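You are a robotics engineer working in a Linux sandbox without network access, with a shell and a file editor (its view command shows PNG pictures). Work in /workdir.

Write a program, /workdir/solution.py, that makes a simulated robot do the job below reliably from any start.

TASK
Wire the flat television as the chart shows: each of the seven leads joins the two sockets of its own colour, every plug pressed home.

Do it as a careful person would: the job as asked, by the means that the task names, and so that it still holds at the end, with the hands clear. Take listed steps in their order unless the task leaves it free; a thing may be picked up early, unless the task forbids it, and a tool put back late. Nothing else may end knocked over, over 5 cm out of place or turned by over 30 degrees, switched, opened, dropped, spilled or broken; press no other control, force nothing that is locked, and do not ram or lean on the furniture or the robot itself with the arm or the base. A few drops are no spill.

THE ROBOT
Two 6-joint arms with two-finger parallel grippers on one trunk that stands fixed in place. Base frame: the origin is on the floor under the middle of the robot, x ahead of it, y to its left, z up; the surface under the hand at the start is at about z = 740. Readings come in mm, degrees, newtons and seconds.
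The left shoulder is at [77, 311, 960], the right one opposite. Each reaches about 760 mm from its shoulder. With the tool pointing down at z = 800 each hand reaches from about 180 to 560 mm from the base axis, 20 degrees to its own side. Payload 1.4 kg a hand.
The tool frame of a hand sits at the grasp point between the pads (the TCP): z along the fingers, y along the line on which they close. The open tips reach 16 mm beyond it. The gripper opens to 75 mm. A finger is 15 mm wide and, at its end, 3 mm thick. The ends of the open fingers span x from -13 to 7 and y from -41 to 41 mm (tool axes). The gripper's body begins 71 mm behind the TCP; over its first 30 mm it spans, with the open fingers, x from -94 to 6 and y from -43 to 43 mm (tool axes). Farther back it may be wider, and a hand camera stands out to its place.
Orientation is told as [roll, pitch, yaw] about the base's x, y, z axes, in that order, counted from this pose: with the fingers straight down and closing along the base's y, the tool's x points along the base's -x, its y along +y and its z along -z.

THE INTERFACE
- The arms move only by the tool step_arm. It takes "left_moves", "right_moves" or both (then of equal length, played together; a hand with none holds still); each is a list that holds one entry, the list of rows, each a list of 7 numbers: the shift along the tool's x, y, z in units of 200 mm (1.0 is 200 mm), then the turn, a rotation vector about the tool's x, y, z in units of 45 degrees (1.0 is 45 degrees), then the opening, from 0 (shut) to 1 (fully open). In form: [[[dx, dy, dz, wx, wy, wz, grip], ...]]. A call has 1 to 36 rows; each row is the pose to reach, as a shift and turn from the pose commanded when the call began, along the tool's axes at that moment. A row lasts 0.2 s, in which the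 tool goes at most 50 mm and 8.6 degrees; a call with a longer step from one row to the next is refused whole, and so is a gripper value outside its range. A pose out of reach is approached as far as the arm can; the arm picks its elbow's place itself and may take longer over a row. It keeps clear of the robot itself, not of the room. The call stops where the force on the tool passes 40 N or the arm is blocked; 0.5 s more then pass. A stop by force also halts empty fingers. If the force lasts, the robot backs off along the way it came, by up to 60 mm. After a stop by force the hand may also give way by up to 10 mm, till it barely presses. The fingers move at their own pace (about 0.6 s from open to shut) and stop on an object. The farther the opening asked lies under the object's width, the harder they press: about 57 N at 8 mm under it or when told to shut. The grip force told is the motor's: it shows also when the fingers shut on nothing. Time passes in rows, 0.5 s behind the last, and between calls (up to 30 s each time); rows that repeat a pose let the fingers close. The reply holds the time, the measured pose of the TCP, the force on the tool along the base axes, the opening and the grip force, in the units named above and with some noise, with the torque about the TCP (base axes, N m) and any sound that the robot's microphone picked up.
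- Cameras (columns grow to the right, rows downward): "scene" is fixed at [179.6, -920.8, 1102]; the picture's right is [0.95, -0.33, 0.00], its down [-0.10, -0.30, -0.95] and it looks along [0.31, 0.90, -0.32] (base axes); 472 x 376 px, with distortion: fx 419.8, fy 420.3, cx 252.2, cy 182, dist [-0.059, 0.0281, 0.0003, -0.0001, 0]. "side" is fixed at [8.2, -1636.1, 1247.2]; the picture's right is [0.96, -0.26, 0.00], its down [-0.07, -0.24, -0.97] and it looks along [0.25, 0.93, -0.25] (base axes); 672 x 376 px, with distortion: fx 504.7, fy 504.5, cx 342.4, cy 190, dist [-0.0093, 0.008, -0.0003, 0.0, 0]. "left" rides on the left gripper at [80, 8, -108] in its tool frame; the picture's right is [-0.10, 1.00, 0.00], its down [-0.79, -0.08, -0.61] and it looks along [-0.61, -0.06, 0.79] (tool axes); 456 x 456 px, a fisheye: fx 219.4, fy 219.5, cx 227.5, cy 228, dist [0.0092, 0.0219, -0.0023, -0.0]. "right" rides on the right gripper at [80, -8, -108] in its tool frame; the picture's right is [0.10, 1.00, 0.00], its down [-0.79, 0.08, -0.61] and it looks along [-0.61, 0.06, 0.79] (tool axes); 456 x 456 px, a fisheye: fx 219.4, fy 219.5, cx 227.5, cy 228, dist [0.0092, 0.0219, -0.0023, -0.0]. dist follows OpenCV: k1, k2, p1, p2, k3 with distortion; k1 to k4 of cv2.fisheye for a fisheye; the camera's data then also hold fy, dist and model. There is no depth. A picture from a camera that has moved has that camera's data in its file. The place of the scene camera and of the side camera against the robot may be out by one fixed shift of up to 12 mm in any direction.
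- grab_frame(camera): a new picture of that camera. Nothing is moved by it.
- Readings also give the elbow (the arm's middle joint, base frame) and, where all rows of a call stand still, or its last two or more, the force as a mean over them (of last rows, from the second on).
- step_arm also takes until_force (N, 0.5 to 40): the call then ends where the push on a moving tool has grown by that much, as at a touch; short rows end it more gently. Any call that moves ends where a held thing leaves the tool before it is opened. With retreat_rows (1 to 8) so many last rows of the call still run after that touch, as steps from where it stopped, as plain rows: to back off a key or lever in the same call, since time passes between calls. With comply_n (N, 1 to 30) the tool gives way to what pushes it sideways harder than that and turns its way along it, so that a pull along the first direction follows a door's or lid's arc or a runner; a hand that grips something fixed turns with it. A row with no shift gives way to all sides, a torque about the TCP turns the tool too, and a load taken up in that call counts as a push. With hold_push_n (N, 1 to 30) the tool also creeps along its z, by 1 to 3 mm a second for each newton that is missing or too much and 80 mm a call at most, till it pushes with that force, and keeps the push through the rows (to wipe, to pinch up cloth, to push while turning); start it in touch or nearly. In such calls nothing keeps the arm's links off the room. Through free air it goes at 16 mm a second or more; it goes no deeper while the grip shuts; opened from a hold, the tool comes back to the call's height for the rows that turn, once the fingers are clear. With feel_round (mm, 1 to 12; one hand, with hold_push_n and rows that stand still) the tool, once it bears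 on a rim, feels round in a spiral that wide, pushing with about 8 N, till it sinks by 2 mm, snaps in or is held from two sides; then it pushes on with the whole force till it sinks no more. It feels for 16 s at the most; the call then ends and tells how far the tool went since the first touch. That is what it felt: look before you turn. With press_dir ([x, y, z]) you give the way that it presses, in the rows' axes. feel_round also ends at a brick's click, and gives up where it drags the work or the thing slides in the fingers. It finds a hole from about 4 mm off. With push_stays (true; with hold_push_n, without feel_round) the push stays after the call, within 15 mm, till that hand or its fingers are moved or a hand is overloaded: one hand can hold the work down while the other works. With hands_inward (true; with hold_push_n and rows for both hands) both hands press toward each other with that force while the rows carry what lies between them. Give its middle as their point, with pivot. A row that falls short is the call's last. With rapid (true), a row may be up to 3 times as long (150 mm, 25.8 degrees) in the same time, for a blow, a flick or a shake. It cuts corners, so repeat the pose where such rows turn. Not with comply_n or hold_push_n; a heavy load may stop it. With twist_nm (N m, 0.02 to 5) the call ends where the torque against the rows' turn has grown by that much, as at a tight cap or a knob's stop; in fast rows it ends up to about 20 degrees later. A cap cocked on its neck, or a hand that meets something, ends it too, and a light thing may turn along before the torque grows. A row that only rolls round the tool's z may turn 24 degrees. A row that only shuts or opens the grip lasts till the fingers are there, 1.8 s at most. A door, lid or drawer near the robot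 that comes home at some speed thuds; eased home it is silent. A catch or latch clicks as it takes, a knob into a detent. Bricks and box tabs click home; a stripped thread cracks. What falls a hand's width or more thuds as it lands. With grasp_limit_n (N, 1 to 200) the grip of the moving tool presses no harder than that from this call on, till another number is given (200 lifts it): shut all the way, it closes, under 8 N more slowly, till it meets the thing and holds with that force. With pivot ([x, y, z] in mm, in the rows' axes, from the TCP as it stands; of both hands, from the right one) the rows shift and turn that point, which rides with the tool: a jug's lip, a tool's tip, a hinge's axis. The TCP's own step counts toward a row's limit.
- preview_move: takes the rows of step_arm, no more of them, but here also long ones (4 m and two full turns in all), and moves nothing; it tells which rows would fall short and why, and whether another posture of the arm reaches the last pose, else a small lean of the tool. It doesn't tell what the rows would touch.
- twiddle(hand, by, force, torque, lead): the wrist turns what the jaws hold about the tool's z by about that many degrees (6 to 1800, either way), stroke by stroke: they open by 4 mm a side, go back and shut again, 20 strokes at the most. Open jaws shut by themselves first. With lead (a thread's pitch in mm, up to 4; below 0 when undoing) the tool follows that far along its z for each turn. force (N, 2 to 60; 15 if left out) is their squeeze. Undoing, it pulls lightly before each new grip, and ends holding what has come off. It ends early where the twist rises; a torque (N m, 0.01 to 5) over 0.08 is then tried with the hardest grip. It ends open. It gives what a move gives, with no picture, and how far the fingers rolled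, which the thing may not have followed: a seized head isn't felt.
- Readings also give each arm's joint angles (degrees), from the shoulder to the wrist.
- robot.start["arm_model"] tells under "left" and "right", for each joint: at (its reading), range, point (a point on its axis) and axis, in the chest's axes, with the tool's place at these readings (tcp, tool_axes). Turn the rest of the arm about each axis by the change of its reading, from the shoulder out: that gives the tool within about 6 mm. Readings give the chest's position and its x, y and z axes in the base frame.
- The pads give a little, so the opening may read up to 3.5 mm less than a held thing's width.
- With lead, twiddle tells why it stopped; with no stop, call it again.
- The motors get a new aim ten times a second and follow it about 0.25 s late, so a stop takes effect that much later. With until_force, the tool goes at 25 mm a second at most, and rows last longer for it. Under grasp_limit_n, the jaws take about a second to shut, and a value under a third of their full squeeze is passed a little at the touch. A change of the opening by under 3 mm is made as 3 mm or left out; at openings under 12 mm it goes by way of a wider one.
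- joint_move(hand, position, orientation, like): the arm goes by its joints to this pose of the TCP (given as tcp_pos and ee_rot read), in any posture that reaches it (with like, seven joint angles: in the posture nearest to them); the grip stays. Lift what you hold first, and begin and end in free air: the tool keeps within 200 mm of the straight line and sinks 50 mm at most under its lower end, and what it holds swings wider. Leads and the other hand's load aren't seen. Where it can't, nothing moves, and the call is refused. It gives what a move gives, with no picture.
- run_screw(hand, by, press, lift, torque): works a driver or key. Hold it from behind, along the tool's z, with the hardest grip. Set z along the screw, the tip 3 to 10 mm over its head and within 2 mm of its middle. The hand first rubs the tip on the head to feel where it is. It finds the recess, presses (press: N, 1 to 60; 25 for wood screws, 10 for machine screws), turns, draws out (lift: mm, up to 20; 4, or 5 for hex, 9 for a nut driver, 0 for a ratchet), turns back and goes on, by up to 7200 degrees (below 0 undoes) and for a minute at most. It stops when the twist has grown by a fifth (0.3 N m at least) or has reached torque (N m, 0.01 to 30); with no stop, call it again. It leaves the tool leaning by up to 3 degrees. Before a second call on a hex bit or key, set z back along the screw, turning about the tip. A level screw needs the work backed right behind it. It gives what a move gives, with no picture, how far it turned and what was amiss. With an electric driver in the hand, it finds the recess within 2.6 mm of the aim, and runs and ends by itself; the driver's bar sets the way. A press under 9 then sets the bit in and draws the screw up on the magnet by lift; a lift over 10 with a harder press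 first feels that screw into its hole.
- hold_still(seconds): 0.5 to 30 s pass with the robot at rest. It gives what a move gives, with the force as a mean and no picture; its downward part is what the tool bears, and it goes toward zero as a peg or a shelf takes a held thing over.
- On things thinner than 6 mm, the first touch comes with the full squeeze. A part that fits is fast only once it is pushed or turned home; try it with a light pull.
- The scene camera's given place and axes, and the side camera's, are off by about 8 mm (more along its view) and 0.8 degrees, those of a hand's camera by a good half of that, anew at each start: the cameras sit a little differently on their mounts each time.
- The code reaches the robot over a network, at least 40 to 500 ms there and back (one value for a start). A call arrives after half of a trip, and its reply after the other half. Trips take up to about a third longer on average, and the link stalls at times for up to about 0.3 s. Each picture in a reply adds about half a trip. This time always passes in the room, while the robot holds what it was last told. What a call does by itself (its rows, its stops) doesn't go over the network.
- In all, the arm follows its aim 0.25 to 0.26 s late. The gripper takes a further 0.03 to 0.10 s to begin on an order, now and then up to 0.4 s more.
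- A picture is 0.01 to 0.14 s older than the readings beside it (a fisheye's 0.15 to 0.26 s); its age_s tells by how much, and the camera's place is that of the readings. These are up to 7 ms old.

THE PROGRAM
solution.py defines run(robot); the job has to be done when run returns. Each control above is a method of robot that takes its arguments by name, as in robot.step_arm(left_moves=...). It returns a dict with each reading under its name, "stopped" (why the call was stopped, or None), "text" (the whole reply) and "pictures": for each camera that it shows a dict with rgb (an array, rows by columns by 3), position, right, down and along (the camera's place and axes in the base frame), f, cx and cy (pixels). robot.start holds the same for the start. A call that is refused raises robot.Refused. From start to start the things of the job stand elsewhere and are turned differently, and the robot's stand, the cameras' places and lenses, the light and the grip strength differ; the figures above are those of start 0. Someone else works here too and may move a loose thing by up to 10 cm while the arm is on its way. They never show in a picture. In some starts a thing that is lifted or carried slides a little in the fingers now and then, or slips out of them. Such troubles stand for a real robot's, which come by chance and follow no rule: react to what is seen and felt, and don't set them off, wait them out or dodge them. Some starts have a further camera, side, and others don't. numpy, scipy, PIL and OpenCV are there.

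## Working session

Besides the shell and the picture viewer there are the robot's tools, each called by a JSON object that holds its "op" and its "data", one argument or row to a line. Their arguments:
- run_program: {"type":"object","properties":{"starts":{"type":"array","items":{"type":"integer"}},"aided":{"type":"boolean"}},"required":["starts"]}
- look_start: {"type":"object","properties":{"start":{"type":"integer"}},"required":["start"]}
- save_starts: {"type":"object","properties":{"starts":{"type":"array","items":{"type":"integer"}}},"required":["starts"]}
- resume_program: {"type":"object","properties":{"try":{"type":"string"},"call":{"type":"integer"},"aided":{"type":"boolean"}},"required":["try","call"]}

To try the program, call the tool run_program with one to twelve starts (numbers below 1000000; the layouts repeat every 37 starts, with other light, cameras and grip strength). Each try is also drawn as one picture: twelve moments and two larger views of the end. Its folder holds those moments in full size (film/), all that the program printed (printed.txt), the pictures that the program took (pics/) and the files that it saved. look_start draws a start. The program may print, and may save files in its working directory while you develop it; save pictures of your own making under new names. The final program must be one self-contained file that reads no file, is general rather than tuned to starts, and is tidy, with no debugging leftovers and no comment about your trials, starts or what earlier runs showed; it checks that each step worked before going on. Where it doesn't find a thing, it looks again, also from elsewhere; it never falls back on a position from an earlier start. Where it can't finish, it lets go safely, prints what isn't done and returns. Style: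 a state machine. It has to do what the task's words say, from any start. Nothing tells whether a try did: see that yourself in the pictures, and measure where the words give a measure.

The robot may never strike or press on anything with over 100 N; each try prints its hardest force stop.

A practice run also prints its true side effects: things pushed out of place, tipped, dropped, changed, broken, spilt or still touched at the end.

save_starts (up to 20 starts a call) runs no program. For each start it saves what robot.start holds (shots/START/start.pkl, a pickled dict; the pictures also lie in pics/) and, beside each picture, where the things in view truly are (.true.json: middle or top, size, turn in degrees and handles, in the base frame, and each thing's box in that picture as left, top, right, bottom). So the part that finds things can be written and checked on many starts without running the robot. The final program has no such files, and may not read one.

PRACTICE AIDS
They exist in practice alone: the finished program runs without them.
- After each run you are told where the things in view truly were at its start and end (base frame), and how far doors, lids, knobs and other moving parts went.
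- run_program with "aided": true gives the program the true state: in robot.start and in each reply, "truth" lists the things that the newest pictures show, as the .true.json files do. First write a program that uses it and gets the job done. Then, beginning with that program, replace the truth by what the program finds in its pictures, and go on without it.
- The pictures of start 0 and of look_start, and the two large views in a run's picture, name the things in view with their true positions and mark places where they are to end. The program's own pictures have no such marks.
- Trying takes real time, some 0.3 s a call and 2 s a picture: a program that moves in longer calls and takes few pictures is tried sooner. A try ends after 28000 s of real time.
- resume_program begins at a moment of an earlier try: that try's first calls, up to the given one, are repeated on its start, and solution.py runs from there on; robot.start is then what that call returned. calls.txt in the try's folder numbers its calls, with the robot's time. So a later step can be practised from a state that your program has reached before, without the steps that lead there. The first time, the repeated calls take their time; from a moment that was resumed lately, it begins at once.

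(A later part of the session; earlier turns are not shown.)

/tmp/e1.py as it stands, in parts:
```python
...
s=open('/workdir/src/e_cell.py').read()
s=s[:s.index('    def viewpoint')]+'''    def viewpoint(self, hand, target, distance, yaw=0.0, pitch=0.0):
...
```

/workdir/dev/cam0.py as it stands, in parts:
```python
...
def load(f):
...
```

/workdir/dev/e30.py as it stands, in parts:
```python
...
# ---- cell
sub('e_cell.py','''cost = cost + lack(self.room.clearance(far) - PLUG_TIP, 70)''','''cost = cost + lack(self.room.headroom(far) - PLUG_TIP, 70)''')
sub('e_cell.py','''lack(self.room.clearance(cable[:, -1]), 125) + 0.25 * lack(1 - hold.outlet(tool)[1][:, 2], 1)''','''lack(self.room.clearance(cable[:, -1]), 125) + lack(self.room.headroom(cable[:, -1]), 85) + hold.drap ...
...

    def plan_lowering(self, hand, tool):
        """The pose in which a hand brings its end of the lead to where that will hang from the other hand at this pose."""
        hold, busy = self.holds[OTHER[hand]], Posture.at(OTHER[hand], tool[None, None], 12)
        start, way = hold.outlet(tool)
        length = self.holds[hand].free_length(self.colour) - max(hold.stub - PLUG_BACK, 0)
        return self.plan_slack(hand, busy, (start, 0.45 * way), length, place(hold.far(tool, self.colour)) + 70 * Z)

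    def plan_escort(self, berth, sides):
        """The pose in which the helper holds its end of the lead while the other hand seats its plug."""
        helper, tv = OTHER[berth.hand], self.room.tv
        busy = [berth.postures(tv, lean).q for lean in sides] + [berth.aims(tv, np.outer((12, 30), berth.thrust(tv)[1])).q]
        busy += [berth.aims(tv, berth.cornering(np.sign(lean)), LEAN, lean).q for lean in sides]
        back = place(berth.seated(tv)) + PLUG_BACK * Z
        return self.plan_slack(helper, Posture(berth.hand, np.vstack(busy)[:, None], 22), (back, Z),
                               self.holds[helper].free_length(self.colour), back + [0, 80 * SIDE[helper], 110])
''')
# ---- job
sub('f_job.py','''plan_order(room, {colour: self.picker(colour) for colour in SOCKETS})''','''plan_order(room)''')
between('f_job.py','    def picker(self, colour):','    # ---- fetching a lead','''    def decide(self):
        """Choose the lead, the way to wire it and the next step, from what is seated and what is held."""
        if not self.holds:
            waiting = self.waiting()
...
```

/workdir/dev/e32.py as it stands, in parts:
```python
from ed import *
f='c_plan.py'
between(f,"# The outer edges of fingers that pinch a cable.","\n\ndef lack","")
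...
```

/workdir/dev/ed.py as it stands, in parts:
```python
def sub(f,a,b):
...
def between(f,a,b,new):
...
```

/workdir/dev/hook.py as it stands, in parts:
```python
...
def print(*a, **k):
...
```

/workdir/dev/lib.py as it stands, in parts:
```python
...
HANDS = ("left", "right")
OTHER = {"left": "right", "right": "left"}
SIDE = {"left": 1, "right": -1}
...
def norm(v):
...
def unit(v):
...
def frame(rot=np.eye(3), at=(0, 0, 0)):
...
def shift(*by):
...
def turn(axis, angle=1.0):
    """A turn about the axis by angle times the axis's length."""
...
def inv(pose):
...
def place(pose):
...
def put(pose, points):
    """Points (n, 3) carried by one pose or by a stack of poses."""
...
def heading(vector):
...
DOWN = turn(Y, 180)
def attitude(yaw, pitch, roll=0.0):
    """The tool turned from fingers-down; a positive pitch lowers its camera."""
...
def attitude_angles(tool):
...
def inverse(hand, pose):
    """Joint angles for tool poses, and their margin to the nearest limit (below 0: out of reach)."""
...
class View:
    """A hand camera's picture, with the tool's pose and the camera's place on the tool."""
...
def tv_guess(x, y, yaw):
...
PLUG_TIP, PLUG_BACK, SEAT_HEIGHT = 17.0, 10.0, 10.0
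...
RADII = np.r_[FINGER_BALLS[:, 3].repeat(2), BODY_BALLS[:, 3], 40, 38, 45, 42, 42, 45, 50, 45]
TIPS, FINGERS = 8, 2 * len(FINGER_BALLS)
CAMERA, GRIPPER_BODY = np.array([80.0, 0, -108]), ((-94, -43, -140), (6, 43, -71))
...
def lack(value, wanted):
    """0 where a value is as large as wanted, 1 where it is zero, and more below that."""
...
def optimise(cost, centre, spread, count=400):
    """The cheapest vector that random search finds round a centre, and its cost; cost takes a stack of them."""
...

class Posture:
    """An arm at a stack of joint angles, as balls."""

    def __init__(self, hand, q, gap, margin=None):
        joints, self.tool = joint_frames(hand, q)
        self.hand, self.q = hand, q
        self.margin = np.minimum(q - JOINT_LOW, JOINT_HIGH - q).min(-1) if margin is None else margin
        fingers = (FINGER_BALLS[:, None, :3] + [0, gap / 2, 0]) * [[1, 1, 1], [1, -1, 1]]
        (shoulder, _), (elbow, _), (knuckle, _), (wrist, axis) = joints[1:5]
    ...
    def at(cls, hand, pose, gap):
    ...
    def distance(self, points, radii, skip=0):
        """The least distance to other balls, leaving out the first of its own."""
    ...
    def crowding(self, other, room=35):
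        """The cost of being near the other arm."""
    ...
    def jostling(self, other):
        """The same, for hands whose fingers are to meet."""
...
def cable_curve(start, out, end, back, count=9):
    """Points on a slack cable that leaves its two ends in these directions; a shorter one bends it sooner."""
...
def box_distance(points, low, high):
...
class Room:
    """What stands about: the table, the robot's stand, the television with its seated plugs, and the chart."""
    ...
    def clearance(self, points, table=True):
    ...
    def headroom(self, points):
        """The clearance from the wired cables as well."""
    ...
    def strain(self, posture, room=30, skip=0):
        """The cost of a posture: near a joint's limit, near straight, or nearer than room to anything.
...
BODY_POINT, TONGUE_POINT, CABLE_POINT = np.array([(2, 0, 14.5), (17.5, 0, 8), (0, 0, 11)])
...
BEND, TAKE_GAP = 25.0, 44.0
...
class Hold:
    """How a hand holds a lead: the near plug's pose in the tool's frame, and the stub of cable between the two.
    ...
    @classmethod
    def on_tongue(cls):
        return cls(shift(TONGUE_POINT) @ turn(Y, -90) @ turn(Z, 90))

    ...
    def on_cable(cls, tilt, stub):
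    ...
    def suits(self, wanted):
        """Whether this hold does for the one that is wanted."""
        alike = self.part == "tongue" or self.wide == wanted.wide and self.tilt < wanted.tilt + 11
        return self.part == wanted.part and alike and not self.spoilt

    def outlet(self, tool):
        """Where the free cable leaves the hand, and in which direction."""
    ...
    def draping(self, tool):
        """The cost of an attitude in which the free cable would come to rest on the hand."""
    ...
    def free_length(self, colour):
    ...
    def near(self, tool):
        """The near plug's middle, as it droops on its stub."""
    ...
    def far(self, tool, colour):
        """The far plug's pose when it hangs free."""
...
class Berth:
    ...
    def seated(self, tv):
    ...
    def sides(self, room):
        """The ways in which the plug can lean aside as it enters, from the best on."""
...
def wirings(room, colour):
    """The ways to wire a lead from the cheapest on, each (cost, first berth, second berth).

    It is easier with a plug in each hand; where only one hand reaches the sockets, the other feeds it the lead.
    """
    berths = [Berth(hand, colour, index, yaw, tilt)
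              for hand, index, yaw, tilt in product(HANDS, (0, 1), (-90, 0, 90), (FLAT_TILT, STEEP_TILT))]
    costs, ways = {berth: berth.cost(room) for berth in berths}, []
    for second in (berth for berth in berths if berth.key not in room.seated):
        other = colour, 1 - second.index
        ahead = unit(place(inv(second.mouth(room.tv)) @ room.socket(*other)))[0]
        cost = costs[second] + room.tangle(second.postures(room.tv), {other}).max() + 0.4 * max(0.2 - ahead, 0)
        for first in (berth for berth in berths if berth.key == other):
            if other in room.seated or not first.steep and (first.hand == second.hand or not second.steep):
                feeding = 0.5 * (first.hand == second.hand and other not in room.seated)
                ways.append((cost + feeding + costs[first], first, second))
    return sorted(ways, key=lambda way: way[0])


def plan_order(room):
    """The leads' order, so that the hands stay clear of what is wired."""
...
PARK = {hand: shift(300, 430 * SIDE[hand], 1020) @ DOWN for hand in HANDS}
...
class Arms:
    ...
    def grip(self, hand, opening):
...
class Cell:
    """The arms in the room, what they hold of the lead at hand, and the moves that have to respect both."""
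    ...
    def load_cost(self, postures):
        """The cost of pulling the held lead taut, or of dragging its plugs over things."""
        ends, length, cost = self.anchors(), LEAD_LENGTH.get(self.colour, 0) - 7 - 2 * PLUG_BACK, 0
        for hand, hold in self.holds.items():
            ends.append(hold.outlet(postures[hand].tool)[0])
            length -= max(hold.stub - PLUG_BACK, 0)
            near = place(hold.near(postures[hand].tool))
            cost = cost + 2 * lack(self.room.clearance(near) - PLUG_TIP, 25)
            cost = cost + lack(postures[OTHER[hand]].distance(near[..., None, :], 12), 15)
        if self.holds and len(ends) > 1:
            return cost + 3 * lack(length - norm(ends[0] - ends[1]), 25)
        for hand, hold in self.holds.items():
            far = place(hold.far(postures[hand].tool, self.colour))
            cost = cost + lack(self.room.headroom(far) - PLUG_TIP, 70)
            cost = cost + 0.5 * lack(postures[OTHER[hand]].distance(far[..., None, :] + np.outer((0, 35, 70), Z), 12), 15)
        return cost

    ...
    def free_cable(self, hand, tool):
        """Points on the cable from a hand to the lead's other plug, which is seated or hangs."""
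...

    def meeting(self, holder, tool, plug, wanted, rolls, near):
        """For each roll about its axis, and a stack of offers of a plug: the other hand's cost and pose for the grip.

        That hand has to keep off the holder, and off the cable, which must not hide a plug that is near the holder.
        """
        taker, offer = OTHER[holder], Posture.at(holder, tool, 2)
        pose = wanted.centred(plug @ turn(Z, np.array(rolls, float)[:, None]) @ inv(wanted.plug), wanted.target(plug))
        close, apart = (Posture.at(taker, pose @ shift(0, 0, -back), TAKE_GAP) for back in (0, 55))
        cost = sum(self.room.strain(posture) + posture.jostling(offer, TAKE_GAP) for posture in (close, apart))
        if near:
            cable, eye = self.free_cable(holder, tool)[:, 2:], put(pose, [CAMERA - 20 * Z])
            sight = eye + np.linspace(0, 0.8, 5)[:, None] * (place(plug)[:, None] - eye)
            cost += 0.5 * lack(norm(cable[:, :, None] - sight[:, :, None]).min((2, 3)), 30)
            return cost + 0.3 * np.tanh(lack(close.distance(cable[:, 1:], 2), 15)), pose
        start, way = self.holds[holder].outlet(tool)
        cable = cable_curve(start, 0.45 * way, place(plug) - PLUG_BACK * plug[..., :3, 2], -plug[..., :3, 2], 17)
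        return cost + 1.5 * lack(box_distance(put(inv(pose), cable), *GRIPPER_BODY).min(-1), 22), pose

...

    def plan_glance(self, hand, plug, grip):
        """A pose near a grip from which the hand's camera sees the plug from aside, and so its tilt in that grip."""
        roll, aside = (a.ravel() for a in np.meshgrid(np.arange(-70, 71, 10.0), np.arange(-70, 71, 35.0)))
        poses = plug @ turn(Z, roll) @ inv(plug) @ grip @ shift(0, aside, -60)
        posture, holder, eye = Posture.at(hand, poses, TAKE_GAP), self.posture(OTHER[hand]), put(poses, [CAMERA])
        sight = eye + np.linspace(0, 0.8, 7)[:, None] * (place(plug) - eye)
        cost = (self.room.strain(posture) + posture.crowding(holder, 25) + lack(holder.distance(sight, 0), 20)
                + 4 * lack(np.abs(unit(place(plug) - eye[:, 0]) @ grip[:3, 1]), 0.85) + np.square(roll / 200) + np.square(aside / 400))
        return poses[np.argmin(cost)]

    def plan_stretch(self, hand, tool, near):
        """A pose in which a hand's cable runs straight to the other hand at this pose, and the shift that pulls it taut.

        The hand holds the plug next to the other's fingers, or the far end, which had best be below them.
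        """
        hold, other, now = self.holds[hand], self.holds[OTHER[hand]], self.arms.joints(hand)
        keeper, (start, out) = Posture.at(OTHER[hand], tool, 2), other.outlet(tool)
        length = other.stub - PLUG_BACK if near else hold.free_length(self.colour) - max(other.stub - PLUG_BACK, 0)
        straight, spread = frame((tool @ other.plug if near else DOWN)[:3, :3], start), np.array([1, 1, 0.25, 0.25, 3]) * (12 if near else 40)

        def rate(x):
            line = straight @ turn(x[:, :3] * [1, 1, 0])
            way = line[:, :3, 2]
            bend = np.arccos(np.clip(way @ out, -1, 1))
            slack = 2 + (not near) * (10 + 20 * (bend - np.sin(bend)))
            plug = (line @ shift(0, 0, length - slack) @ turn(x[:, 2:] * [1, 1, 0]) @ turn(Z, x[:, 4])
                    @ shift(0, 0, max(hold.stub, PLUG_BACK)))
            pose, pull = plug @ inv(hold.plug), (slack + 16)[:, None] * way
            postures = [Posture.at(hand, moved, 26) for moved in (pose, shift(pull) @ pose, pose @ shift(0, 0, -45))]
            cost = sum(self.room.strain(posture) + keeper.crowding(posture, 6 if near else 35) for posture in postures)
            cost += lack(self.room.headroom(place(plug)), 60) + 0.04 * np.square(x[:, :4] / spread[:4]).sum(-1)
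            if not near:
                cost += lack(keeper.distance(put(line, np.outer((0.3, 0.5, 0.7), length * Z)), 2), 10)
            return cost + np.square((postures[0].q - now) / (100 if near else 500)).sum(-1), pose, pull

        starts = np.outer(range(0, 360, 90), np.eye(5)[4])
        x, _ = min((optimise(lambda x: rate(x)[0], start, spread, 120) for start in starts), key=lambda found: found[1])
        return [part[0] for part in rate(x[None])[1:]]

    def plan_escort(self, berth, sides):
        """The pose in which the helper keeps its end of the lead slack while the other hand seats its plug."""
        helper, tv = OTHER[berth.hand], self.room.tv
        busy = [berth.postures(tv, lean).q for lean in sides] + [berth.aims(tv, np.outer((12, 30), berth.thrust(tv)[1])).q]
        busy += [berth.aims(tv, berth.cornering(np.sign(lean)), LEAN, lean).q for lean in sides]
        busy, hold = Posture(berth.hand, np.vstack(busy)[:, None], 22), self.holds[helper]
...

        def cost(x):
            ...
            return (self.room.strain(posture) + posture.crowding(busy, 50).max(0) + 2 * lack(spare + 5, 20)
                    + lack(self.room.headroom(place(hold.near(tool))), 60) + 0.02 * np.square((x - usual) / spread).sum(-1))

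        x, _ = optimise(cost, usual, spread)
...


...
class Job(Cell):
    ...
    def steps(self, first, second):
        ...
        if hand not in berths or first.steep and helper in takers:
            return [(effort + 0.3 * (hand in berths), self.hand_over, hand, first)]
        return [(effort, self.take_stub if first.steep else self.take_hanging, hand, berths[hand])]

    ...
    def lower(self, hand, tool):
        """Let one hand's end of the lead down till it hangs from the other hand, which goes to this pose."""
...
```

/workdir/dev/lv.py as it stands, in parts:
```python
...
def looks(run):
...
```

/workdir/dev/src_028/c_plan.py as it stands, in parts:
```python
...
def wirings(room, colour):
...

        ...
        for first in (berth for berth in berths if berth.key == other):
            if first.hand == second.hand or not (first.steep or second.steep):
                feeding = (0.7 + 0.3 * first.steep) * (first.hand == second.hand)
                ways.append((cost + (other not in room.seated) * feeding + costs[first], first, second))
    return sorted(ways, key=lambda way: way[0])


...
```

```bash
cd /workdir && cat > dev/e33.py <<'EOF'
from ed import *
f='c_plan.py'
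sub(f,'''            if other in room.seated or not first.steep and (first.hand == second.hand or not second.steep):
                feeding = 0.5 * (first.hand == second.hand and other not in room.seated)
                ways.append((cost + feeding + costs[first], first, second))''',
'''            if first.hand == second.hand or not (first.steep or second.steep):
                feeding = (0.5 + first.steep) * (first.hand == second.hand and other not in room.seated)
                ways.append((cost + feeding + costs[first], first, second))''')
sub(f,"self.tilt < wanted.tilt + 11","self.tilt < 1.2 * wanted.tilt")
sub(f,'''    def on_tongue(cls):
        return cls(shift(TONGUE_POINT) @ turn(Y, -90) @ turn(Z, 90))''','''    def on_tongue(cls, wide=False):
        return cls(shift(TONGUE_POINT) @ turn(Y, -90) @ turn(Z, 0 if wide else 90))''')
f='e_cell.py'
sub(f,"near = place(hold.near(postures[hand].tool))","near = hold.near(postures[hand].tool)")
sub(f,"lack(self.room.headroom(place(hold.near(tool))), 60)","lack(self.room.headroom(hold.near(tool)), 60)")
between(f,"    def meeting(self","    def plan_glance",'''    def offering(self, holder, tool):
        """The cost of holding the lead out at a stack of poses, and points on its free cable."""
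        room, hold, posture, cable = self.room, self.holds[holder], Posture.at(holder, tool, 8), self.free_cable(holder, tool)
        cost = room.strain(posture) + room.strain(Posture.at(holder, tool @ shift(0, 0, -45), 26))
        cost += 0.3 * lack(posture.distance(cable[:, 4:], 2), 15)
        if self.anchors():
            return cost + 2 * lack(hold.free_length(self.colour) - norm(np.diff(cable, axis=-2)).sum(-1) + 5, 22), cable
        return cost + lack(room.clearance(cable[:, -1]), 125) + lack(room.headroom(cable[:, -1]), 85) + hold.draping(tool), cable

    def meeting(self, holder, tool, plug, wanted, rolls):
        """For each roll about a plug's axis, and a stack of offers of that plug: the other hand's cost and pose for a grip."""
        offer, pose = Posture.at(holder, tool, 8), plug @ turn(Z, np.array(rolls, float)[:, None]) @ inv(wanted.plug)
        postures = [Posture.at(OTHER[holder], pose @ shift(0, 0, -back), TAKE_GAP) for back in (0, 55)]
        return sum(self.room.strain(posture) + posture.jostling(offer) for posture in postures), pose

    def reaching(self, holder, tool, plug, wanted, rolls):
        """The same for a hanging plug, which would give way if the gripper's body met its cable."""
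        cost, pose = self.meeting(holder, tool, plug, wanted, rolls)
        start, way = self.holds[holder].outlet(tool)
        cable = cable_curve(start, 0.45 * way, place(plug) - PLUG_BACK * plug[..., :3, 2], -plug[..., :3, 2], 17)
        return cost + 1.5 * lack(box_distance(put(inv(pose), cable), *GRIPPER_BODY).min(-1), 22), pose

    def plan_offer(self, holder, wanted, seen=None):
        """The cost, and poses of the holder, of the plug that hangs from it, and of the other hand as it grips.

        The cable twists as the holder turns, which makes the plug's roll a matter of chance.
        """
        hold, side, now = self.holds[holder], SIDE[holder], self.arms.tool(holder)
        drift = np.eye(4) if seen is None else inv(hold.far(now, self.colour)) @ seen
        usual, spread = np.array([350, 40 * side, 1040, -75 * side, 45, 0]), np.array([60, 70, 35, 35, 20, 55.0])

        def rate(x):
            tool = shift(x[:, :3]) @ attitude(*x[:, 3:].T)
            plug = hold.far(tool, self.colour) @ drift
            cost = self.offering(holder, tool)[0] + 0.004 * np.square((x - usual) / spread).sum(-1)
            grips, poses = self.reaching(holder, tool, plug, wanted, range(0, 360, 30))
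            turned = norm((tool - now)[:, 2, :3])
            if seen is not None and hold.part == "body":
                cost += np.square((inverse(holder, tool)[0] - self.arms.joints(holder)) / 200).sum(-1) + 0.5 * np.square(turned)
            doubt = 1000 if seen is None else 10 + 35 * turned + 0.1 * norm(place(tool - now))
            chances = np.exp(-np.square(np.array([[0], [30], [60], [90], [60], [30]]) / doubt) / 2)
            risks = 1.2 * np.tanh(np.minimum(grips[:6], grips[6:]) / 1.2)
            cost += (chances * risks).sum(0) / chances.sum(0) + 0.05 * grips.min(0)
            return cost, tool, plug, poses[grips.argmin(0), np.arange(len(x))]

        starts = [usual] + [np.r_[place(now), attitude_angles(now)]] * (seen is not None)
        if hold.part == "body":
            starts = starts[1:] or [usual + [0, 0, 45, yaw * side, -5, roll * side] for yaw, roll in ((50, 110), (110, -70))]
        return best_of(rate, starts, spread, 200 // len(starts))

    def plan_grip(self, hand, wanted, plug):
        """The cost and pose of the best grip on a hanging plug; the pads square one that is a little askew."""
        askew, holder = np.linspace(-1, 1, 9) * (10 if wanted.wide else 16), OTHER[hand]
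        costs, poses = self.reaching(holder, self.arms.tool(holder)[None], plug[None], wanted, np.r_[askew, askew + 180])
        costs = costs[:, 0] + 0.2 * np.square(np.tile(askew, 2) / askew[-1])
        best = np.argmin(costs + 0.05 * np.square(poses[:, 0] - self.arms.tool(hand))[:, :3, :3].sum((1, 2)))
        return costs[best], poses[best, 0]

    def plan_pass(self, holder, wanted):
        """The cost, and poses of the holder and of the other hand as that takes the plug out of its fingers.

        The cable must neither hide the plug from that hand nor be in its way.
        """
        hold, side, anchors = self.holds[holder], SIDE[holder], self.anchors()
        usual = np.r_[anchors[0] + 140 * Z if anchors else (350, 0, 1040), -75 * side, 60, 0]

        def rate(x):
            tool = shift(x[:, :3]) @ attitude(*x[:, 3:].T)
            cost, cable = self.offering(holder, tool)
            grips, poses = self.meeting(holder, tool, tool @ hold.plug, wanted, (0, 180))
            eye = put(poses, [CAMERA - 20 * Z])
            sight = eye + np.linspace(0, 0.8, 5)[:, None] * (put(tool, [place(hold.plug)]) - eye)
            grips += 0.5 * lack(norm(cable[:, 2:, None] - sight[:, :, None]).min((2, 3)), 30)
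            grips += 0.3 * np.tanh(lack(Posture.at(OTHER[holder], poses, TAKE_GAP).distance(cable[:, 3:], 2), 15))
            cost += grips.min(0) + np.square((inverse(holder, tool)[0] - self.arms.joints(holder)) / 400).sum(-1)
            return cost, tool, poses[grips.argmin(0), np.arange(len(x))]

        starts = [usual + [0, 0, 0, yaw * side, 0, roll] for yaw in (-25, 40) for roll in (-110, 0, 110)]
        return best_of(rate, starts, np.array([70, 70, 30, 30, 25, 45.0]), 160)

''')
between(f,"    def plan_stretch(self","    def plan_escort",'''    def plan_lowering(self, hand, tool):
        """A pose in which a hand's end of the lead hangs almost straight down from the other hand at this pose."""
        hold, other, now = self.holds[hand], self.holds[OTHER[hand]], self.arms.joints(hand)
        keeper, (start, out) = Posture.at(OTHER[hand], tool, 2), other.outlet(tool)
        length, spread = hold.free_length(self.colour) - max(other.stub - PLUG_BACK, 0), np.array([40, 40, 10, 10, 120.0])

        def rate(x):
            line = shift(start) @ DOWN @ turn(x[:, :3] * [1, 1, 0])
            bend = np.arccos(np.clip(line[:, :3, 2] @ out, -1, 1))
            plug = (line @ shift(0, 0, length - 12 - 20 * (bend - np.sin(bend))) @ turn(x[:, 2:] * [1, 1, 0]) @ turn(Z, x[:, 4])
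                    @ shift(0, 0, max(hold.stub, PLUG_BACK)))
            pose = plug @ inv(hold.plug)
            postures = [Posture.at(hand, pose @ shift(0, 0, -back), 26) for back in (0, 45)]
            cost = 1.5 * sum(self.room.strain(posture) + keeper.crowding(posture) for posture in postures)
            cost += lack(self.room.headroom(place(plug)), 60) + 0.04 * np.square(x[:, :4] / spread[:4]).sum(-1)
            cost += lack(keeper.distance(put(line, np.outer((0.3, 0.5, 0.7), length * Z)), 2), 10)
            return cost + np.square((postures[0].q - now) / 500).sum(-1), pose

        return best_of(rate, np.outer(range(0, 360, 90), np.eye(5)[4]), spread, 120)[1]

''')
sub('c_plan.py',"class Posture:",'''def best_of(rate, starts, spread, count):
    """What rate tells of the cheapest vector that is found from several starts; the first thing it tells is the cost."""
    x, _ = min((optimise(lambda x: rate(x)[0], start, spread, count) for start in starts), key=lambda found: found[1])
    return [part[0] for part in rate(x[None])]


class Posture:''')
EOF
cd dev && python e33.py && cd .. && cat src/[a-w]_*.py > dev/lib.py && cd dev && cat > ts.py <<'EOF'
from u import *
import warnings; warnings.simplefilter('ignore')
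class FA:
    def __init__(s): s.t={}; s.opening={h:6 for h in HANDS}
    def tool(s,h): return s.t[h]
    def joints(s,h): return inverse(h,s.t[h])[0]
T=pickle.load(open('tvs.pkl','rb'))
c=Cell.__new__(Cell); c.arms=FA()
def A(t): return ' '.join(map(str,np.r_[place(t),attitude_angles(t)].astype(int)))
def nm(b): return f'{b.hand[0]}{b.index}{"w" if b.hold.wide else "+-"[b.yaw<0]}{"s"*b.steep}'
for k in map(int,sys.argv[1:]):
    c.room=Room(); c.room.tv=tv_guess(*T[k]); print(k,np.round(T[k]))
    for col in plan_order(c.room):
        c.colour=col; cost,a,b=wirings(c.room,col)[0]
        if a.hand==b.hand:
            S=a.hand; H=OTHER[S]; out=f' {col[:3]} {nm(a)}{nm(b)}'
            for hold in (Hold.on_cable(90,56),a.hold):
                c.arms.t=dict(PARK); c.holds={S:hold}; w=Hold.on_tongue()
                cost,tool,plug,pose=c.plan_offer(S,w); c.arms.t={S:tool,H:pose@shift(0,0,-70)}
                g=''.join(str(int(min(c.plan_grip(H,w,plug@turn(Z,r))[0]*5,9))) for r in range(0,180,20))
                out+=f' | {cost:.1f} z{place(plug)[2]:.0f} {g}'
            c.holds={S:a.hold,H:w}; c.arms.t[H]=c.plan_escort(a,a.sides(c.room)); c.room.seated.add(a.key)
            for wide in (0,1):
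                c.holds={H:Hold.on_tongue(wide)}; t0=time.process_time()
                cost,tool,pose=c.plan_pass(H,b.hold); pl=tool@c.holds[H].plug
                out+=f' || {cost:.2f} at {(place(pl)-c.anchors()[0]).astype(int)} ax {pl[:3,2].round(1)}'
            print(' '.join(out.split()),f'{time.process_time()-t0:.1f}s')
        c.room.seated|={a.key,b.key}
EOF
python ts.py 0 1 3 8 13 18
```

```text
0 [447. -19. -10.]
yel r1+r0+ | 1.5 z928 999999999 | 2.7 z919 999999999 || 0.16 at [ 33 91 131] ax [ 0.5 0.5 -0.7] || 0.04 at [-84 39 119] ax [ 0.8 -0.5 0.3] 0.9s
ora l1wl0w | 1.5 z930 999999999 | 2.2 z908 999999999 || 0.15 at [-24 124 72] ax [ 0.2 -0.8 0.5] || 0.14 at [-36 -62 140] ax [ 0.8 -0.4 -0.5] 1.0s
whi l1-l0- | 1.6 z934 999999999 | 2.7 z920 999999999 || 0.14 at [ 7 -61 140] ax [ 0.7 -0.3 -0.6] || 0.03 at [-41 72 138] ax [0.6 0.6 0.5] 1.0s
1 [306.  53.   2.]
gre r0+r1+ | 1.7 z913 999999999 | 3.4 z904 999999999 || 0.19 at [ 17 57 143] ax [ 0.7 0.2 -0.7] || 0.04 at [-59 -22 120] ax [-1. 0. 0.1] 0.9s
yel r1+r0+ | 1.5 z955 999999999 | 2.9 z895 999999999 || 0.13 at [ 88 7 151] ax [ 0.9 0.3 -0.1] || 0.03 at [-26 39 126] ax [ 1. -0.2 0.2] 1.0s
ora l1-l0- | 2.0 z905 999999999 | 3.0 z920 999999999 || 0.21 at [-22 5 142] ax [ 0.6 -0.4 -0.7] || 0.04 at [-88 -14 133] ax [0.9 0.3 0.1] 1.1s
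bro l0-l1-s | 1.6 z931 999999999 | 2.1 z911 999999999 || 0.45 at [ 40 -13 129] ax [ 0.5 -0.3 -0.8] || 0.03 at [-57 -10 131] ax [1. 0.2 0.1] 1.2s
3 [396. 101.  -3.]
whi l1-l0- | 1.4 z928 999999999 | 2.4 z896 999999999 || 0.16 at [ 26 -69 130] ax [ 0.7 -0.1 -0.7] || 0.03 at [-12 -15 154] ax [0.8 0.3 0.6] 0.8s
yel r1+r0+ | 1.5 z923 999999999 | 3.6 z870 999999999 || 0.15 at [ -4 61 155] ax [ 0.7 0.4 -0.6] || 0.03 at [-60 47 144] ax [ 0.9 -0.3 0.3] 1.0s
ora l1-l0- | 1.5 z941 999999999 | 1.7 z943 999999999 || 0.21 at [-38 -5 140] ax [ 0.7 -0.3 -0.7] || 0.09 at [-33 100 107] ax [ 0.4 -0.7 0.6] 1.1s
bro l0-l1-s | 1.6 z944 999999999 | 2.4 z908 999999999 || 0.17 at [ 16 -48 129] ax [ 0.7 -0.4 -0.5] || 0.04 at [-48 49 125] ax [ 0.7 -0.6 0.5] 1.1s
8 [489.  50.   1.]
ora l1wl0w | 1.6 z924 999999999 | 2.7 z883 999999999 || 0.09 at [-38 83 57] ax [ 0.4 -0.8 0.5] || 0.09 at [-30 -74 130] ax [ 0.9 -0.3 -0.4] 0.8s
gre r0+r1+ | 1.6 z922 999999999 | 3.5 z892 999999999 || 0.11 at [ -4 75 122] ax [ 0.8 0.1 -0.5] || 0.03 at [-55 29 123] ax [ 0.9 -0.2 0.2] 1.0s
bro l0-l1- | 1.5 z932 999999999 | 2.8 z885 999999999 || 0.51 at [ 8 -26 137] ax [ 0.8 -0.2 -0.5] || 0.06 at [-53 72 101] ax [ 0.6 -0.6 0.6] 1.1s
13 [426. 137.   1.]
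whi l1-l0- | 1.6 z925 999999999 | 2.4 z923 999999999 || 0.20 at [ 43 48 141] ax [ 0.8 -0.2 -0.6] || 0.03 at [-54 -51 121] ax [0.9 0.3 0.4] 0.8s
yel r1+r0+ | 1.6 z925 999999999 | 2.7 z895 999999999 || 0.12 at [ 9 94 139] ax [ 0.7 0.4 -0.6] || 0.01 at [-94 42 125] ax [ 0.8 -0.3 0.5] 1.0s
ora l1-l0- | 2.0 z905 999999999 | 2.1 z921 999999999 || 0.26 at [-49 -37 142] ax [ 0.9 -0.1 -0.4] || 0.10 at [ 28 33 165] ax [ 0.3 -0.8 0.6] 1.1s
bro l0-l1-s | 1.5 z933 999999999 | 1.6 z926 999999999 || 0.42 at [ 10 -17 139] ax [ 0.9 -0.2 -0.5] || 0.04 at [-44 39 117] ax [ 0.8 -0.5 0.4] 1.1s
18 [345. 155.   2.]
bro l0-sl1+s | 1.6 z928 999999999 | 2.3 z924 999999999 || 1.01 at [ 25 -22 143] ax [ 0.7 0. -0.7] || 0.03 at [ 16 12 137] ax [ 0.7 -0.6 0.5] 0.8s
whi r0+r1+ | 2.2 z971 999999999 | 4.5 z919 999999999 || 0.14 at [-48 43 134] ax [ 0.5 0.7 -0.6] || 0.07 at [-11 9 133] ax [ 0.9 0.2 -0.3] 0.9s
gre r0+r1+ | 2.4 z919 999999999 | 2.4 z941 999999999 || 0.21 at [ -9 54 143] ax [ 0.5 0.5 -0.7] || 0.08 at [ 71 8 131] ax [ 1. -0.1 0.1] 0.7s
yel r1+r0+ | 2.3 z932 999999999 | 4.0 z917 999999999 || 0.14 at [ -7 67 143] ax [ 0.8 0.3 -0.6] || 0.03 at [-37 41 132] ax [ 0.9 -0.3 0.2] 1.2s
ora l1-l0-s | 1.5 z926 999999999 | 2.7 z895 999999999 || 0.18 at [ -9 -75 131] ax [ 0.8 -0.2 -0.5] || 0.09 at [ 10 80 134] ax [ 0.5 -0.7 0.4] 1.2s
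```

```bash
cd /workdir/dev && cat > tv2.py <<'EOF'
from u import *
r=Room(); r.tv=tv_guess(420,50,0)
for tilt in (-90,-75,-60,-45,90,110,130):
  w=Hold(shift(TONGUE_POINT)@turn(Y,tilt)@turn(Z,90)); print('tilt',tilt)
  for at in ((300,0,940),(400,0,940),(500,0,940),(350,-200,900),(350,0,1020),(400,200,1000),(350,-400,900)):
    az=np.arange(0,360,20.)
    pose=shift(at)@turn(Z,az)@DOWN@inv(w.plug); p=Posture.at('right',pose,44)
    c=r.strain(p); hd=heading(pose[:,:3,2]); o=np.argsort(hd)
    print('  ',at,''.join(str(int(min(x*5,9))) for x in c[o]),'best',round(hd[c.argmin()]),p.q[c.argmin()].round(),round(c.min(),2))
EOF
python tv2.py
```

```text
tilt -90
   (300, 0, 940) 999999999999999999 best 130 [ 25.  72.  72. 126.  15.   0.] 86.92
   (400, 0, 940) 999999999999999999 best 110 [ 19.  80.  55. 135.   1.   0.] 122.84
   (500, 0, 940) 999999999999999999 best -30 [  53.   63.   93.  -66.  173. -180.] 186.7
   (350, -200, 900) 999999999999999999 best -50 [ 53.  66. 103. 101. 167.  -0.] 24.53
   (350, 0, 1020) 999999999999999999 best -30 [ 70.  65.  65. 140. 170.  -0.] 137.93
   (400, 200, 1000) 999999999999999999 best -10 [  72.   67.   66.  -43.  172. -180.] 186.7
   (350, -400, 900) 999999999999999999 best 50 [-53.  66. 103. 101.  13.   0.] 24.53
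tilt -75
   (300, 0, 940) 999999995999990999 best 110 [ 23.  30. 123.  17.  15. 100.] 0.0
   (400, 0, 940) 999999909999990999 best -30 [ 65.  54.  78.  67. 164. -70.] 0.0
   (500, 0, 940) 999999909999999999 best -30 [  54.   54.   78.   28.  164. -111.] 0.1
   (350, -200, 900) 999999099999009999 best -50 [ 55.  44. 115.  64. 159. -45.] 0.0
   (350, 0, 1020) 999999999999990999 best 110 [ 20.  29. 100.  51.  15.  89.] 0.0
   (400, 200, 1000) 999999996999999999 best -10 [  73.   75.   23.   59.  164. -114.] 1.27
   (350, -400, 900) 999900999900999999 best -90 [ 16.  46. 113.  68. 158. -42.] 0.0
tilt -60
   (300, 0, 940) 999999900999990099 best -10 [ 80.  26. 115.  39. 150. -91.] 0.0
   (400, 0, 940) 999999909999990999 best -30 [ 65.  46.  80.  62. 150. -80.] 0.0
   (500, 0, 940) 999999909999999999 best -30 [  54.   52.   69.   49.  149. -102.] 0.0
   (350, -200, 900) 999990009999000999 best -70 [ 50.  45.  98.  78. 139. -41.] 0.0
   (350, 0, 1020) 999999980999990999 best -10 [  71.   16.  108.   42.  149. -107.] 0.0
   (400, 200, 1000) 999999999999999999 best 110 [ 39.  53.  55.  42.  35. 125.] 9.51
   (350, -400, 900) 999000999900099999 best -90 [ 16.  32. 118.  55. 146. -61.] 0.0
tilt -45
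   (300, 0, 940) 999999900999990099 best -30 [ 76.  36.  86.  73. 133. -68.] 0.0
   (400, 0, 940) 999999906999990999 best -30 [ 63.  40.  79.  64. 135. -86.] 0.0
   (500, 0, 940) 999999909999939999 best -30 [  52.   51.   61.   61.  134. -101.] 0.0
   (350, -200, 900) 999970009999000999 best -70 [ 48.  33. 103.  69. 129. -53.] 0.0
   (350, 0, 1020) 999999950999990999 best -10 [  69.   15.   98.   56.  134. -105.] 0.0
   (400, 200, 1000) 999999999999999999 best 110 [ 41.  67.  16.  77.  49. 118.] 3.7
   (350, -400, 900) 999000999900079999 best -90 [ 13.  21. 121.  51. 134. -72.] 0.0
tilt 90
   (300, 0, 940) 999999999990007999 best 90 [ 28.  11. 153. -73.  28.  -0.] 0.0
   (400, 0, 940) 999999990000009999 best 90 [ 20.  25. 130. -65.  20.  -0.] 0.0
   (500, 0, 940) 999999930000009999 best 90 [ 16.  40. 103. -53.  16.  -0.] 0.0
   (350, -200, 900) 999999999999999999 best 70 [-15.  20. 161. -91.   5.  -0.] 5.66
   (350, 0, 1020) 999999990000009999 best 90 [ 23.   3. 135. -48.  23.  -0.] 0.0
   (400, 200, 1000) 999999992000000999 best 90 [ 44.  35.  96. -41.  44.  -0.] 0.0
   (350, -400, 900) 999999999999999999 best -70 [ 15.  20. 161. -91. 175.   0.] 5.66
tilt 110
   (300, 0, 940) 999999999999999999 best 70 [  36.   42.  163. -138.   58.   13.] 130.92
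   (400, 0, 940) 999999999999999999 best 50 [  36.   39.  151. -121.   76.    5.] 65.06
   (500, 0, 940) 999999999999999999 best 30 [  37.   43.  132. -106.   96.   -2.] 26.58
   (350, -200, 900) 999999999999999999 best 50 [ -14.   69.  161. -179.   33.   35.] 382.67
   (350, 0, 1020) 999999999999999999 best 50 [ 43.   8. 161. -99.  83.   2.] 14.72
   (400, 200, 1000) 999999999953379999 best 50 [ 58.  39. 114. -83.  98.  -3.] 0.69
   (350, -400, 900) 999999999999999999 best -50 [  14.   69.  161. -179.  147.  -35.] 382.67
tilt 130
   (300, 0, 940) 999999999999999999 best 70 [  37.   68.  147. -170.   66.   22.] 310.96
   (400, 0, 940) 999999999999999999 best -50 [  62.  107.   14. -145.  135. -122.] 191.53
   (500, 0, 940) 999999999999999999 best 30 [  36.   64.  119. -133.   95.   -4.] 112.26
   (350, -200, 900) 999999999999999999 best 150 [   2.   99.   38. -182.   66.  158.] 396.75
   (350, 0, 1020) 999999999999999999 best 50 [  43.   41.  154. -145.   85.    4.] 161.41
   (400, 200, 1000) 999999999999999999 best 50 [  58.   58.  104. -112.   96.   -5.] 40.62
   (350, -400, 900) 999999999999999999 best 130 [ -30.  109.   14. -171.   75.  167.] 387.63
```

```bash
cd /workdir && ls shots/3 shots/3/pics && python - <<'EOF'
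import json,glob
d=json.load(open(glob.glob('shots/3/pics/*scene*.true.json')[0]))
L=d if isinstance(d,list) else d.get('things',d)
for t in L[:16]: print({k:v for k,v in t.items() if k!='box'})
EOF
ls runs | tail -3; ls runs/*028*3* | head
```

```text
shots/3:
pics
start.pkl

shots/3/pics:
000_left.json
000_left.png
000_left.true.json
000_right.json
000_right.png
000_right.true.json
000_scene.json
000_scene.png
000_scene.true.json
000_side.json
000_side.png
000_side.true.json
{'name': 'brown lead', 'centre': [314.0, -205.0, 744.0], 'corners': [[221.0, -187.0, 748.0], [221.0, -187.0, 748.0], [408.0, -221.0, 748.0], [408.0, -221.0, 748.0]], 'top_z': 748.0}
{'name': 'brown plug', 'centre': [206.0, -185.0, 748.0], 'size': [13.0, 16.0, 27.0], 'yaw': -100.0, 'tilt': 90, 'foot_top_z': [740.0, 756.0]}
{'name': 'brown plug', 'centre': [423.0, -224.0, 748.0], 'size': [13.0, 16.0, 27.0], 'yaw': -100.0, 'tilt': 90, 'foot_top_z': [740.0, 756.0]}
{'name': 'orange lead', 'centre': [319.0, 539.0, 744.0], 'corners': [[214.0, 542.0, 748.0], [214.0, 542.0, 748.0], [424.0, 535.0, 748.0], [424.0, 535.0, 748.0]], 'top_z': 748.0}
{'name': 'orange plug', 'centre': [198.0, 542.0, 748.0], 'size': [13.0, 16.0, 27.0], 'yaw': -92.0, 'tilt': 90, 'foot_top_z': [740.0, 756.0]}
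{'name': 'orange plug', 'centre': [440.0, 535.0, 748.0], 'size': [13.0, 16.0, 27.0], 'yaw': -92.0, 'tilt': 90, 'foot_top_z': [740.0, 756.0]}
{'name': 'red lead', 'centre': [508.0, -277.0, 744.0], 'corners': [[620.0, -276.0, 748.0], [395.0, -278.0, 748.0], [395.0, -278.0, 748.0], [620.0, -276.0, 748.0]], 'top_z': 748.0}
{'name': 'red plug', 'centre': [380.0, -278.0, 748.0], 'size': [13.0, 16.0, 27.0], 'yaw': -90.0, 'tilt': 90, 'foot_top_z': [740.0, 756.0]}
{'name': 'red plug', 'centre': [636.0, -276.0, 748.0], 'size': [13.0, 16.0, 27.0], 'yaw': -90.0, 'tilt': 90, 'foot_top_z': [740.0, 756.0]}
{'name': 'blue lead', 'centre': [301.0, 358.0, 744.0], 'corners': [[408.0, 361.0, 748.0], [195.0, 355.0, 748.0], [195.0, 355.0, 748.0], [408.0, 361.0, 748.0]], 'top_z': 748.0}
{'name': 'blue plug', 'centre': [180.0, 354.0, 748.0], 'size': [13.0, 16.0, 27.0], 'yaw': -88.0, 'tilt': 90, 'foot_top_z': [740.0, 756.0]}
{'name': 'blue plug', 'centre': [423.0, 362.0, 748.0], 'size': [13.0, 16.0, 27.0], 'yaw': -88.0, 'tilt': 90, 'foot_top_z': [740.0, 756.0]}
{'name': 'yellow lead', 'centre': [338.0, 382.0, 744.0], 'corners': [[226.0, 388.0, 748.0], [226.0, 388.0, 748.0], [450.0, 375.0, 748.0], [450.0, 375.0, 748.0]], 'top_z': 748.0}
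{'name': 'yellow plug', 'centre': [210.0, 389.0, 748.0], 'size': [13.0, 16.0, 27.0], 'yaw': -93.0, 'tilt': 90, 'foot_top_z': [740.0, 756.0]}
{'name': 'yellow plug', 'centre': [466.0, 374.0, 748.0], 'size': [13.0, 16.0, 27.0], 'yaw': -93.0, 'tilt': 90, 'foot_top_z': [740.0, 756.0]}
{'name': 'white lead', 'centre': [393.0, -183.0, 744.0], 'corners': [[292.0, -147.0, 748.0], [292.0, -147.0, 748.0], [494.0, -220.0, 748.0], [494.0, -220.0, 748.0]], 'top_z': 748.0}
028_start4
028_start6
028_start8
L.pkl
calls.txt
film
film.png
log.txt
pics
printed.txt
solution.py
```

```bash
cd /workdir && cat dev/lv.py | cut -c1-200; sed -n 70,200p dev/hook.py | cut -c1-160 | head -40
```

```text
from u import *
def looks(run):
    d=glob.glob(f'/workdir/runs/{run}')[0]; L=pickle.load(open(d+'/L.pkl','rb'))
    fs=sorted((f for f in glob.glob(d+'/pics/*.png') if '/000_' not in f),key=lambda f:int(os.path.basename(f).split('_')[0]))
    for r,f in zip(L,fs): r['file']=f
    return L
def mkview(r):
    p=dict(r['pic']); p['rgb']=cv2.imdecode(p['rgb'],1) if p['rgb'] is not None else cv2.imread(r['file'])[:,:,::-1]; return View(p,r['tool'],r['mount'],r['gap'],r['bal'])
def show(r,rad=45,sc=4,gain=150,draw=True):
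    v=mkview(r); pts=[]; c=None; t=f"#{r['n']} {r['h'][0]} {r['state']}"
    for f in r['fits']:
        if f[0]=='plug':
            _,col,prior,spread,pose,fo=f; P=PLUGS[col].outline(v,pose)[0]; pts.append((v.project(put(pose,P)),(0,0,255) if not pts else (255,0,255))); c=v.project(put(pose,[(0,0,3)]))[0]; t+=f' {fo:.2
        if f[0]=='tv':
            P=TV_SHARP.outline(v,f[1])[0]; pts.append((v.project(put(f[1],P)),(255,255,0)))
        if f[0]=='lead' and f[2] is not None and f[3]>.4: pts.append((v.project(f[2]),(0,0,255)))
    if c is None or rad>200: c=(228,228); sc=rad*sc/228; rad=228
    return label(crop(v,c,rad,sc,pts if draw else [],gain),t)
if __name__=='__main__':
    ims=[]; rad=float(os.environ.get('R',45)); sc=float(os.environ.get('S',340))/2/rad
    for a in sys.argv[1:]:
        run,ns=a.split(':'); L=looks(run.replace('_','_start'))
        for n in ns.split(','):
            lo,hi=(n.split('-')*2)[:2]
            ims+=[show(r,rad,sc,draw=not os.environ.get('RAW')) for r in L if int(lo)<=r['n']<=int(hi)]
    sheet(ims,int(os.environ.get('N',4)))
    log('  tip', r[0], 'h %.1f' % r[1], 'rot', untwist(p)[3:], *(('true', b.mouth(s.seen_tv)[:3, :3].T @ (t['centre'] + 13.5 * pl[:3, 2] - place(b.mouth(s.seen_
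wrap(Job, 'sight', _sight)
wrap(Job, 'press', lambda s, r: log(' PRESS', r))
wrap(Job, 'enter', lambda s, r, aim, leans: log(' ENTER', aim, leans, r))
wrap(Arms, 'grip', lambda s, r, h, o: log('  grip', h, o, 'gap', s.gap(h), 'z', place(s.tool(h))))
wrap(Arms, 'push', lambda s, r, h, *st: log('  push', st[-1][2], 'F', np.array(s.reading[h + '_force'])))
wrap(Job, 'plan_grip', lambda s, r, h, w, p, n: log('  gripcost %.2f' % r[0], 'jostle %.2f' % Posture.at(h, r[1], TAKE_GAP).jostling(s.posture(OTHER[h]), TAKE_G
wrap(Job, 'plan_offer', lambda s, r, *a: log('  offer %.2f' % r[0], place(r[1]).round(), np.round(attitude_angles(r[1]))))
wrap(Job, 'plan_stretch', lambda s, r, h, *a: log('  stretch', h, place(r[0]).round(), np.round(attitude_angles(r[0])), r[1].round()))
wrap(Job, 'rise', lambda s, r, h: log('  rise lag', norm(put(s.arms.tool(h), [0 * Z, CAMERA]) - put(forward(h, s.arms.aim[h] - s.arms.sag[h]), [0 * Z, CAMERA]))
def _spot(s, r, h, *a):
    LOOKS[-1]['fits'].append(('plug', s.colour, r[0], np.ones(6), r[0], 1)); t = true_plug(s, place(r[0]))
    if a[1] is not None: log('   fused tilt', round(Hold(inv(s.arms.tool(h)) @ r[0]).tilt), 'vert', round(np.degrees(np.arccos(abs(r[0][2, 2])))), t['tilt'] if 
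wrap(Job, 'spot', _spot)
_play = Arms.play
def play(s, rows, *a):
    try: _play(s, rows, *a)
    finally:
        if 'other arm' in s.reading['text']:
            P = {h: Posture(h, np.array(rows[h]) if h in rows else s.aim[h][None], 20) for h in HANDS}
            log('   ARMS dist', P['left'].distance(P['right'].balls, RADII).round())
Arms.play = play
def devrun(robot, main):
    t = time.process_time(); J[0] = Job(Proxy(robot))
    try: main(J[0])
    except Exception as e: print(repr(e)[:150]); log(traceback.format_exc())
    pickle.dump(LOOKS, open('L.pkl', 'wb'))
    print('seated', len(J[0].room.seated), 'cpu', round(time.process_time() - t)); log('WALL', {k: round(v) for k, v in WALL.items()})
_print = print
def print(*a, **k):
    if k or not str(a[0]).split(',')[0] in (*SOCKETS, 'start'): _print(*a, **k)
LAYOUTS = {0: [('blu', 357, 267), ('blu', 600, 248), ('bro', 500, -335), ('bro', 706, -254), ('ora', 306, 286), ('ora', 524, 391), ('red', 470, -473), ('red', 7
def layout(robot):
    mine = {(t['name'][:3], int(t['centre'][0]), int(t['centre'][1])) for t in robot.start.get('truth') or []}
    return max(LAYOUTS, key=lambda k: len(mine & set(LAYOUTS[k])))
```

```bash
cd /workdir/dev && cat > tv3.py <<'EOF'
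from u import *
T=pickle.load(open('tvs.pkl','rb'))
tot=Counter()
for k in range(20):
    P={}
    for f in glob.glob(f'/workdir/shots/{k}/pics/*.true.json'):
        d=json.load(open(f)); L=d if isinstance(d,list) else d.get('things',d)
        for t in L:
            if t['name'].endswith('plug'): P.setdefault(t['name'][:3],set()).add(tuple(t['centre']))
    r=Room(); r.tv=tv_guess(*T[k]); out=f'{k}:'
    for col,ps in P.items():
        if len(ps)!=2: continue
        a,b=map(np.array,ps); s=''
        for name,point,tilts in (('T',TONGUE_POINT,(-102,-96,-90,-84,-78)),('B',(2,0,11),(70,80,90,100,105)),('S',BODY_POINT,(52,58))):
            best=9
            for p,q in ((a,b),(b,a)):
                ax=unit(p-q); pl=frame(np.c_[np.cross(Z,ax),Z,ax],p-3.5*ax)
                for h in HANDS:
                  for roll in (0,180):
                    tool=np.array([pl@turn(Z,roll)@inv(shift(point)@turn(Y,t)@turn(Z,90)) for t in tilts])
                    if tool[0,2,2]>0: continue
                    c=r.strain(Posture.at(h,tool,24),12,FINGERS)+r.strain(Posture.at(h,shift(0,0,60)@tool,24))+3*lack((r.clearance(Posture.at(h,tool,24).balls,False)-RADII).min(-1),6)
                    best=min(best,c.min())
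            s+=name if best<.5 else name.lower() if best<1.5 else '-'; tot[name]+=best<.5
        tot['n']+=1; out+=f' {col}{s}'
    print(out)
print(tot)
EOF
python tv3.py
```

```text
0: bro-B- oraTBS red-B- blu-Bs yel-B-
1: bro-B- ora-B- redTBS blu-B- yel-BS
2: broTBS ora-BS redTBS blu-BS yelTBS
3: broTBS oraTBS red-B- bluTb- yelTBS
4: bro-B- oraTBS red-B- blu-B- yel-B-
5: broTBS oraTBS redTBS bluTBS yel-BS
6: bro-B- oraTBS redTBS blu-BS yel-B-
7: broTBS ora-B- redTBS blu-BS yelTBS
8: broTBS ora-B- red-BS bluTBS yel-BS
9: bro-B- ora-BS red-B- bluTB- yel-BS
10: broTBS ora-B- red-B- blu-B- yelTBS
11: bro-B- ora-B- red-B- blu-B- yelTBS
12: bro-B- oraTBS red-BS blu-B- yel-B-
13: broTBS oraTB- red-B- blu-B- yel-B-
14: broTBS ora-B- red-B- blu-B- yel-B-
15: bro-Bs ora-B- red-B- blu-B- yel-B-
16: broTBS oraTBS red-B- bluTBS yel-B-
17: broTBS oraTBS red-B- blu-B- yel-B-
18: bro-BS oraTBS redTBS blu--- yeltBS
19: bro-B- ora-Bs red-BS blu-BS yel-BS
Counter({'n': 100, 'B': np.int64(98), 'S': np.int64(49), 'T': np.int64(36)})
```

```bash
cd /workdir/dev && cat > tv4.py <<'EOF'
from lv import *
rows=[]
for d in sorted(glob.glob('/workdir/runs/02[5-8]_start*')):
    try: L=looks(os.path.basename(d))
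    except Exception: continue
    for r in L:
        if r['colour']=='white' and r['state'] in('take_hanging','hand_over'):
            F=[f for f in r['fits'] if f[0]=='plug' and f[3][0]>3]
            if not F: continue
            f=max(F,key=lambda f:f[5]); v=View(dict(r['pic'],rgb=np.zeros((456,456,3))),r['tool'],r['mount'],r['gap'],r['bal'])
            w=unit(place(F[0][2])-v.eye)
            if r['gap']>30: rows.append((round(heading(w)),round(np.degrees(np.arcsin(w[2]))),round(f[5],2),os.path.basename(d).replace('start',''),r['n']))
rows.sort()
b={}
for h,e,s,*_ in rows: b.setdefault(h//20*20,[]).append((e,s))
for k,v in b.items(): v=np.array(v); print(k,len(v),'elev',v[:,0].mean().round(),'score q',np.percentile(v[:,1],[10,50,90]).round(2),'fail',(v[:,1]<.4).sum())
print([r for r in rows if r[2]<.4])
EOF
python tv4.py
```

```text
-120 9 elev -5.0 score q [0.52 0.73 0.79] fail 0
-100 30 elev -7.0 score q [0.57 0.66 0.73] fail 0
-80 18 elev -10.0 score q [0.57 0.63 0.76] fail 0
-60 14 elev -11.0 score q [0.41 0.54 0.62] fail 1
-40 17 elev -8.0 score q [0.49 0.61 0.67] fail 0
-20 20 elev -2.0 score q [0.36 0.55 0.69] fail 4
0 11 elev -9.0 score q [0.46 0.55 0.65] fail 1
20 12 elev 1.0 score q [0.43 0.63 0.71] fail 1
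40 8 elev -6.0 score q [0.27 0.53 0.64] fail 2
60 16 elev -12.0 score q [0.22 0.57 0.68] fail 4
80 6 elev 11.0 score q [0.56 0.64 0.7 ] fail 0
100 14 elev 9.0 score q [0.57 0.69 0.79] fail 0
[(-42, -18, np.float32(0.36), '028_12', 169), (-11, -10, np.float32(0.27), '028_1', 201), (-9, -13, np.float32(0.32), '028_2', 122), (-8, -16, np.float32(0.37), '028_2', 118), (-1, -16, np.float32(0.36), '028_1', 228), (18, -15, np.float32(0.3), '026_2', 151), (25, -17, np.float32(0.3), '028_1', 315), (42, -16, np.float32(0.29), '028_12', 189), (45, -16, np.float32(0.23), '028_1', 302), (62, -2, np.float32(0.21), '026_2', 147), (64, -17, np.float32(0.35), '028_1', 298), (67, -15, np.float32(0.23), '028_2', 249), (71, -16, np.float32(0.18), '028_2', 253)]
```

```bash
cd /workdir && R=110 S=250 RAW=1 N=4 python dev/lv.py 028_1:201,302,298 028_2:122,249,253 028_12:189 026_2:147
```

```text
(no output)
```

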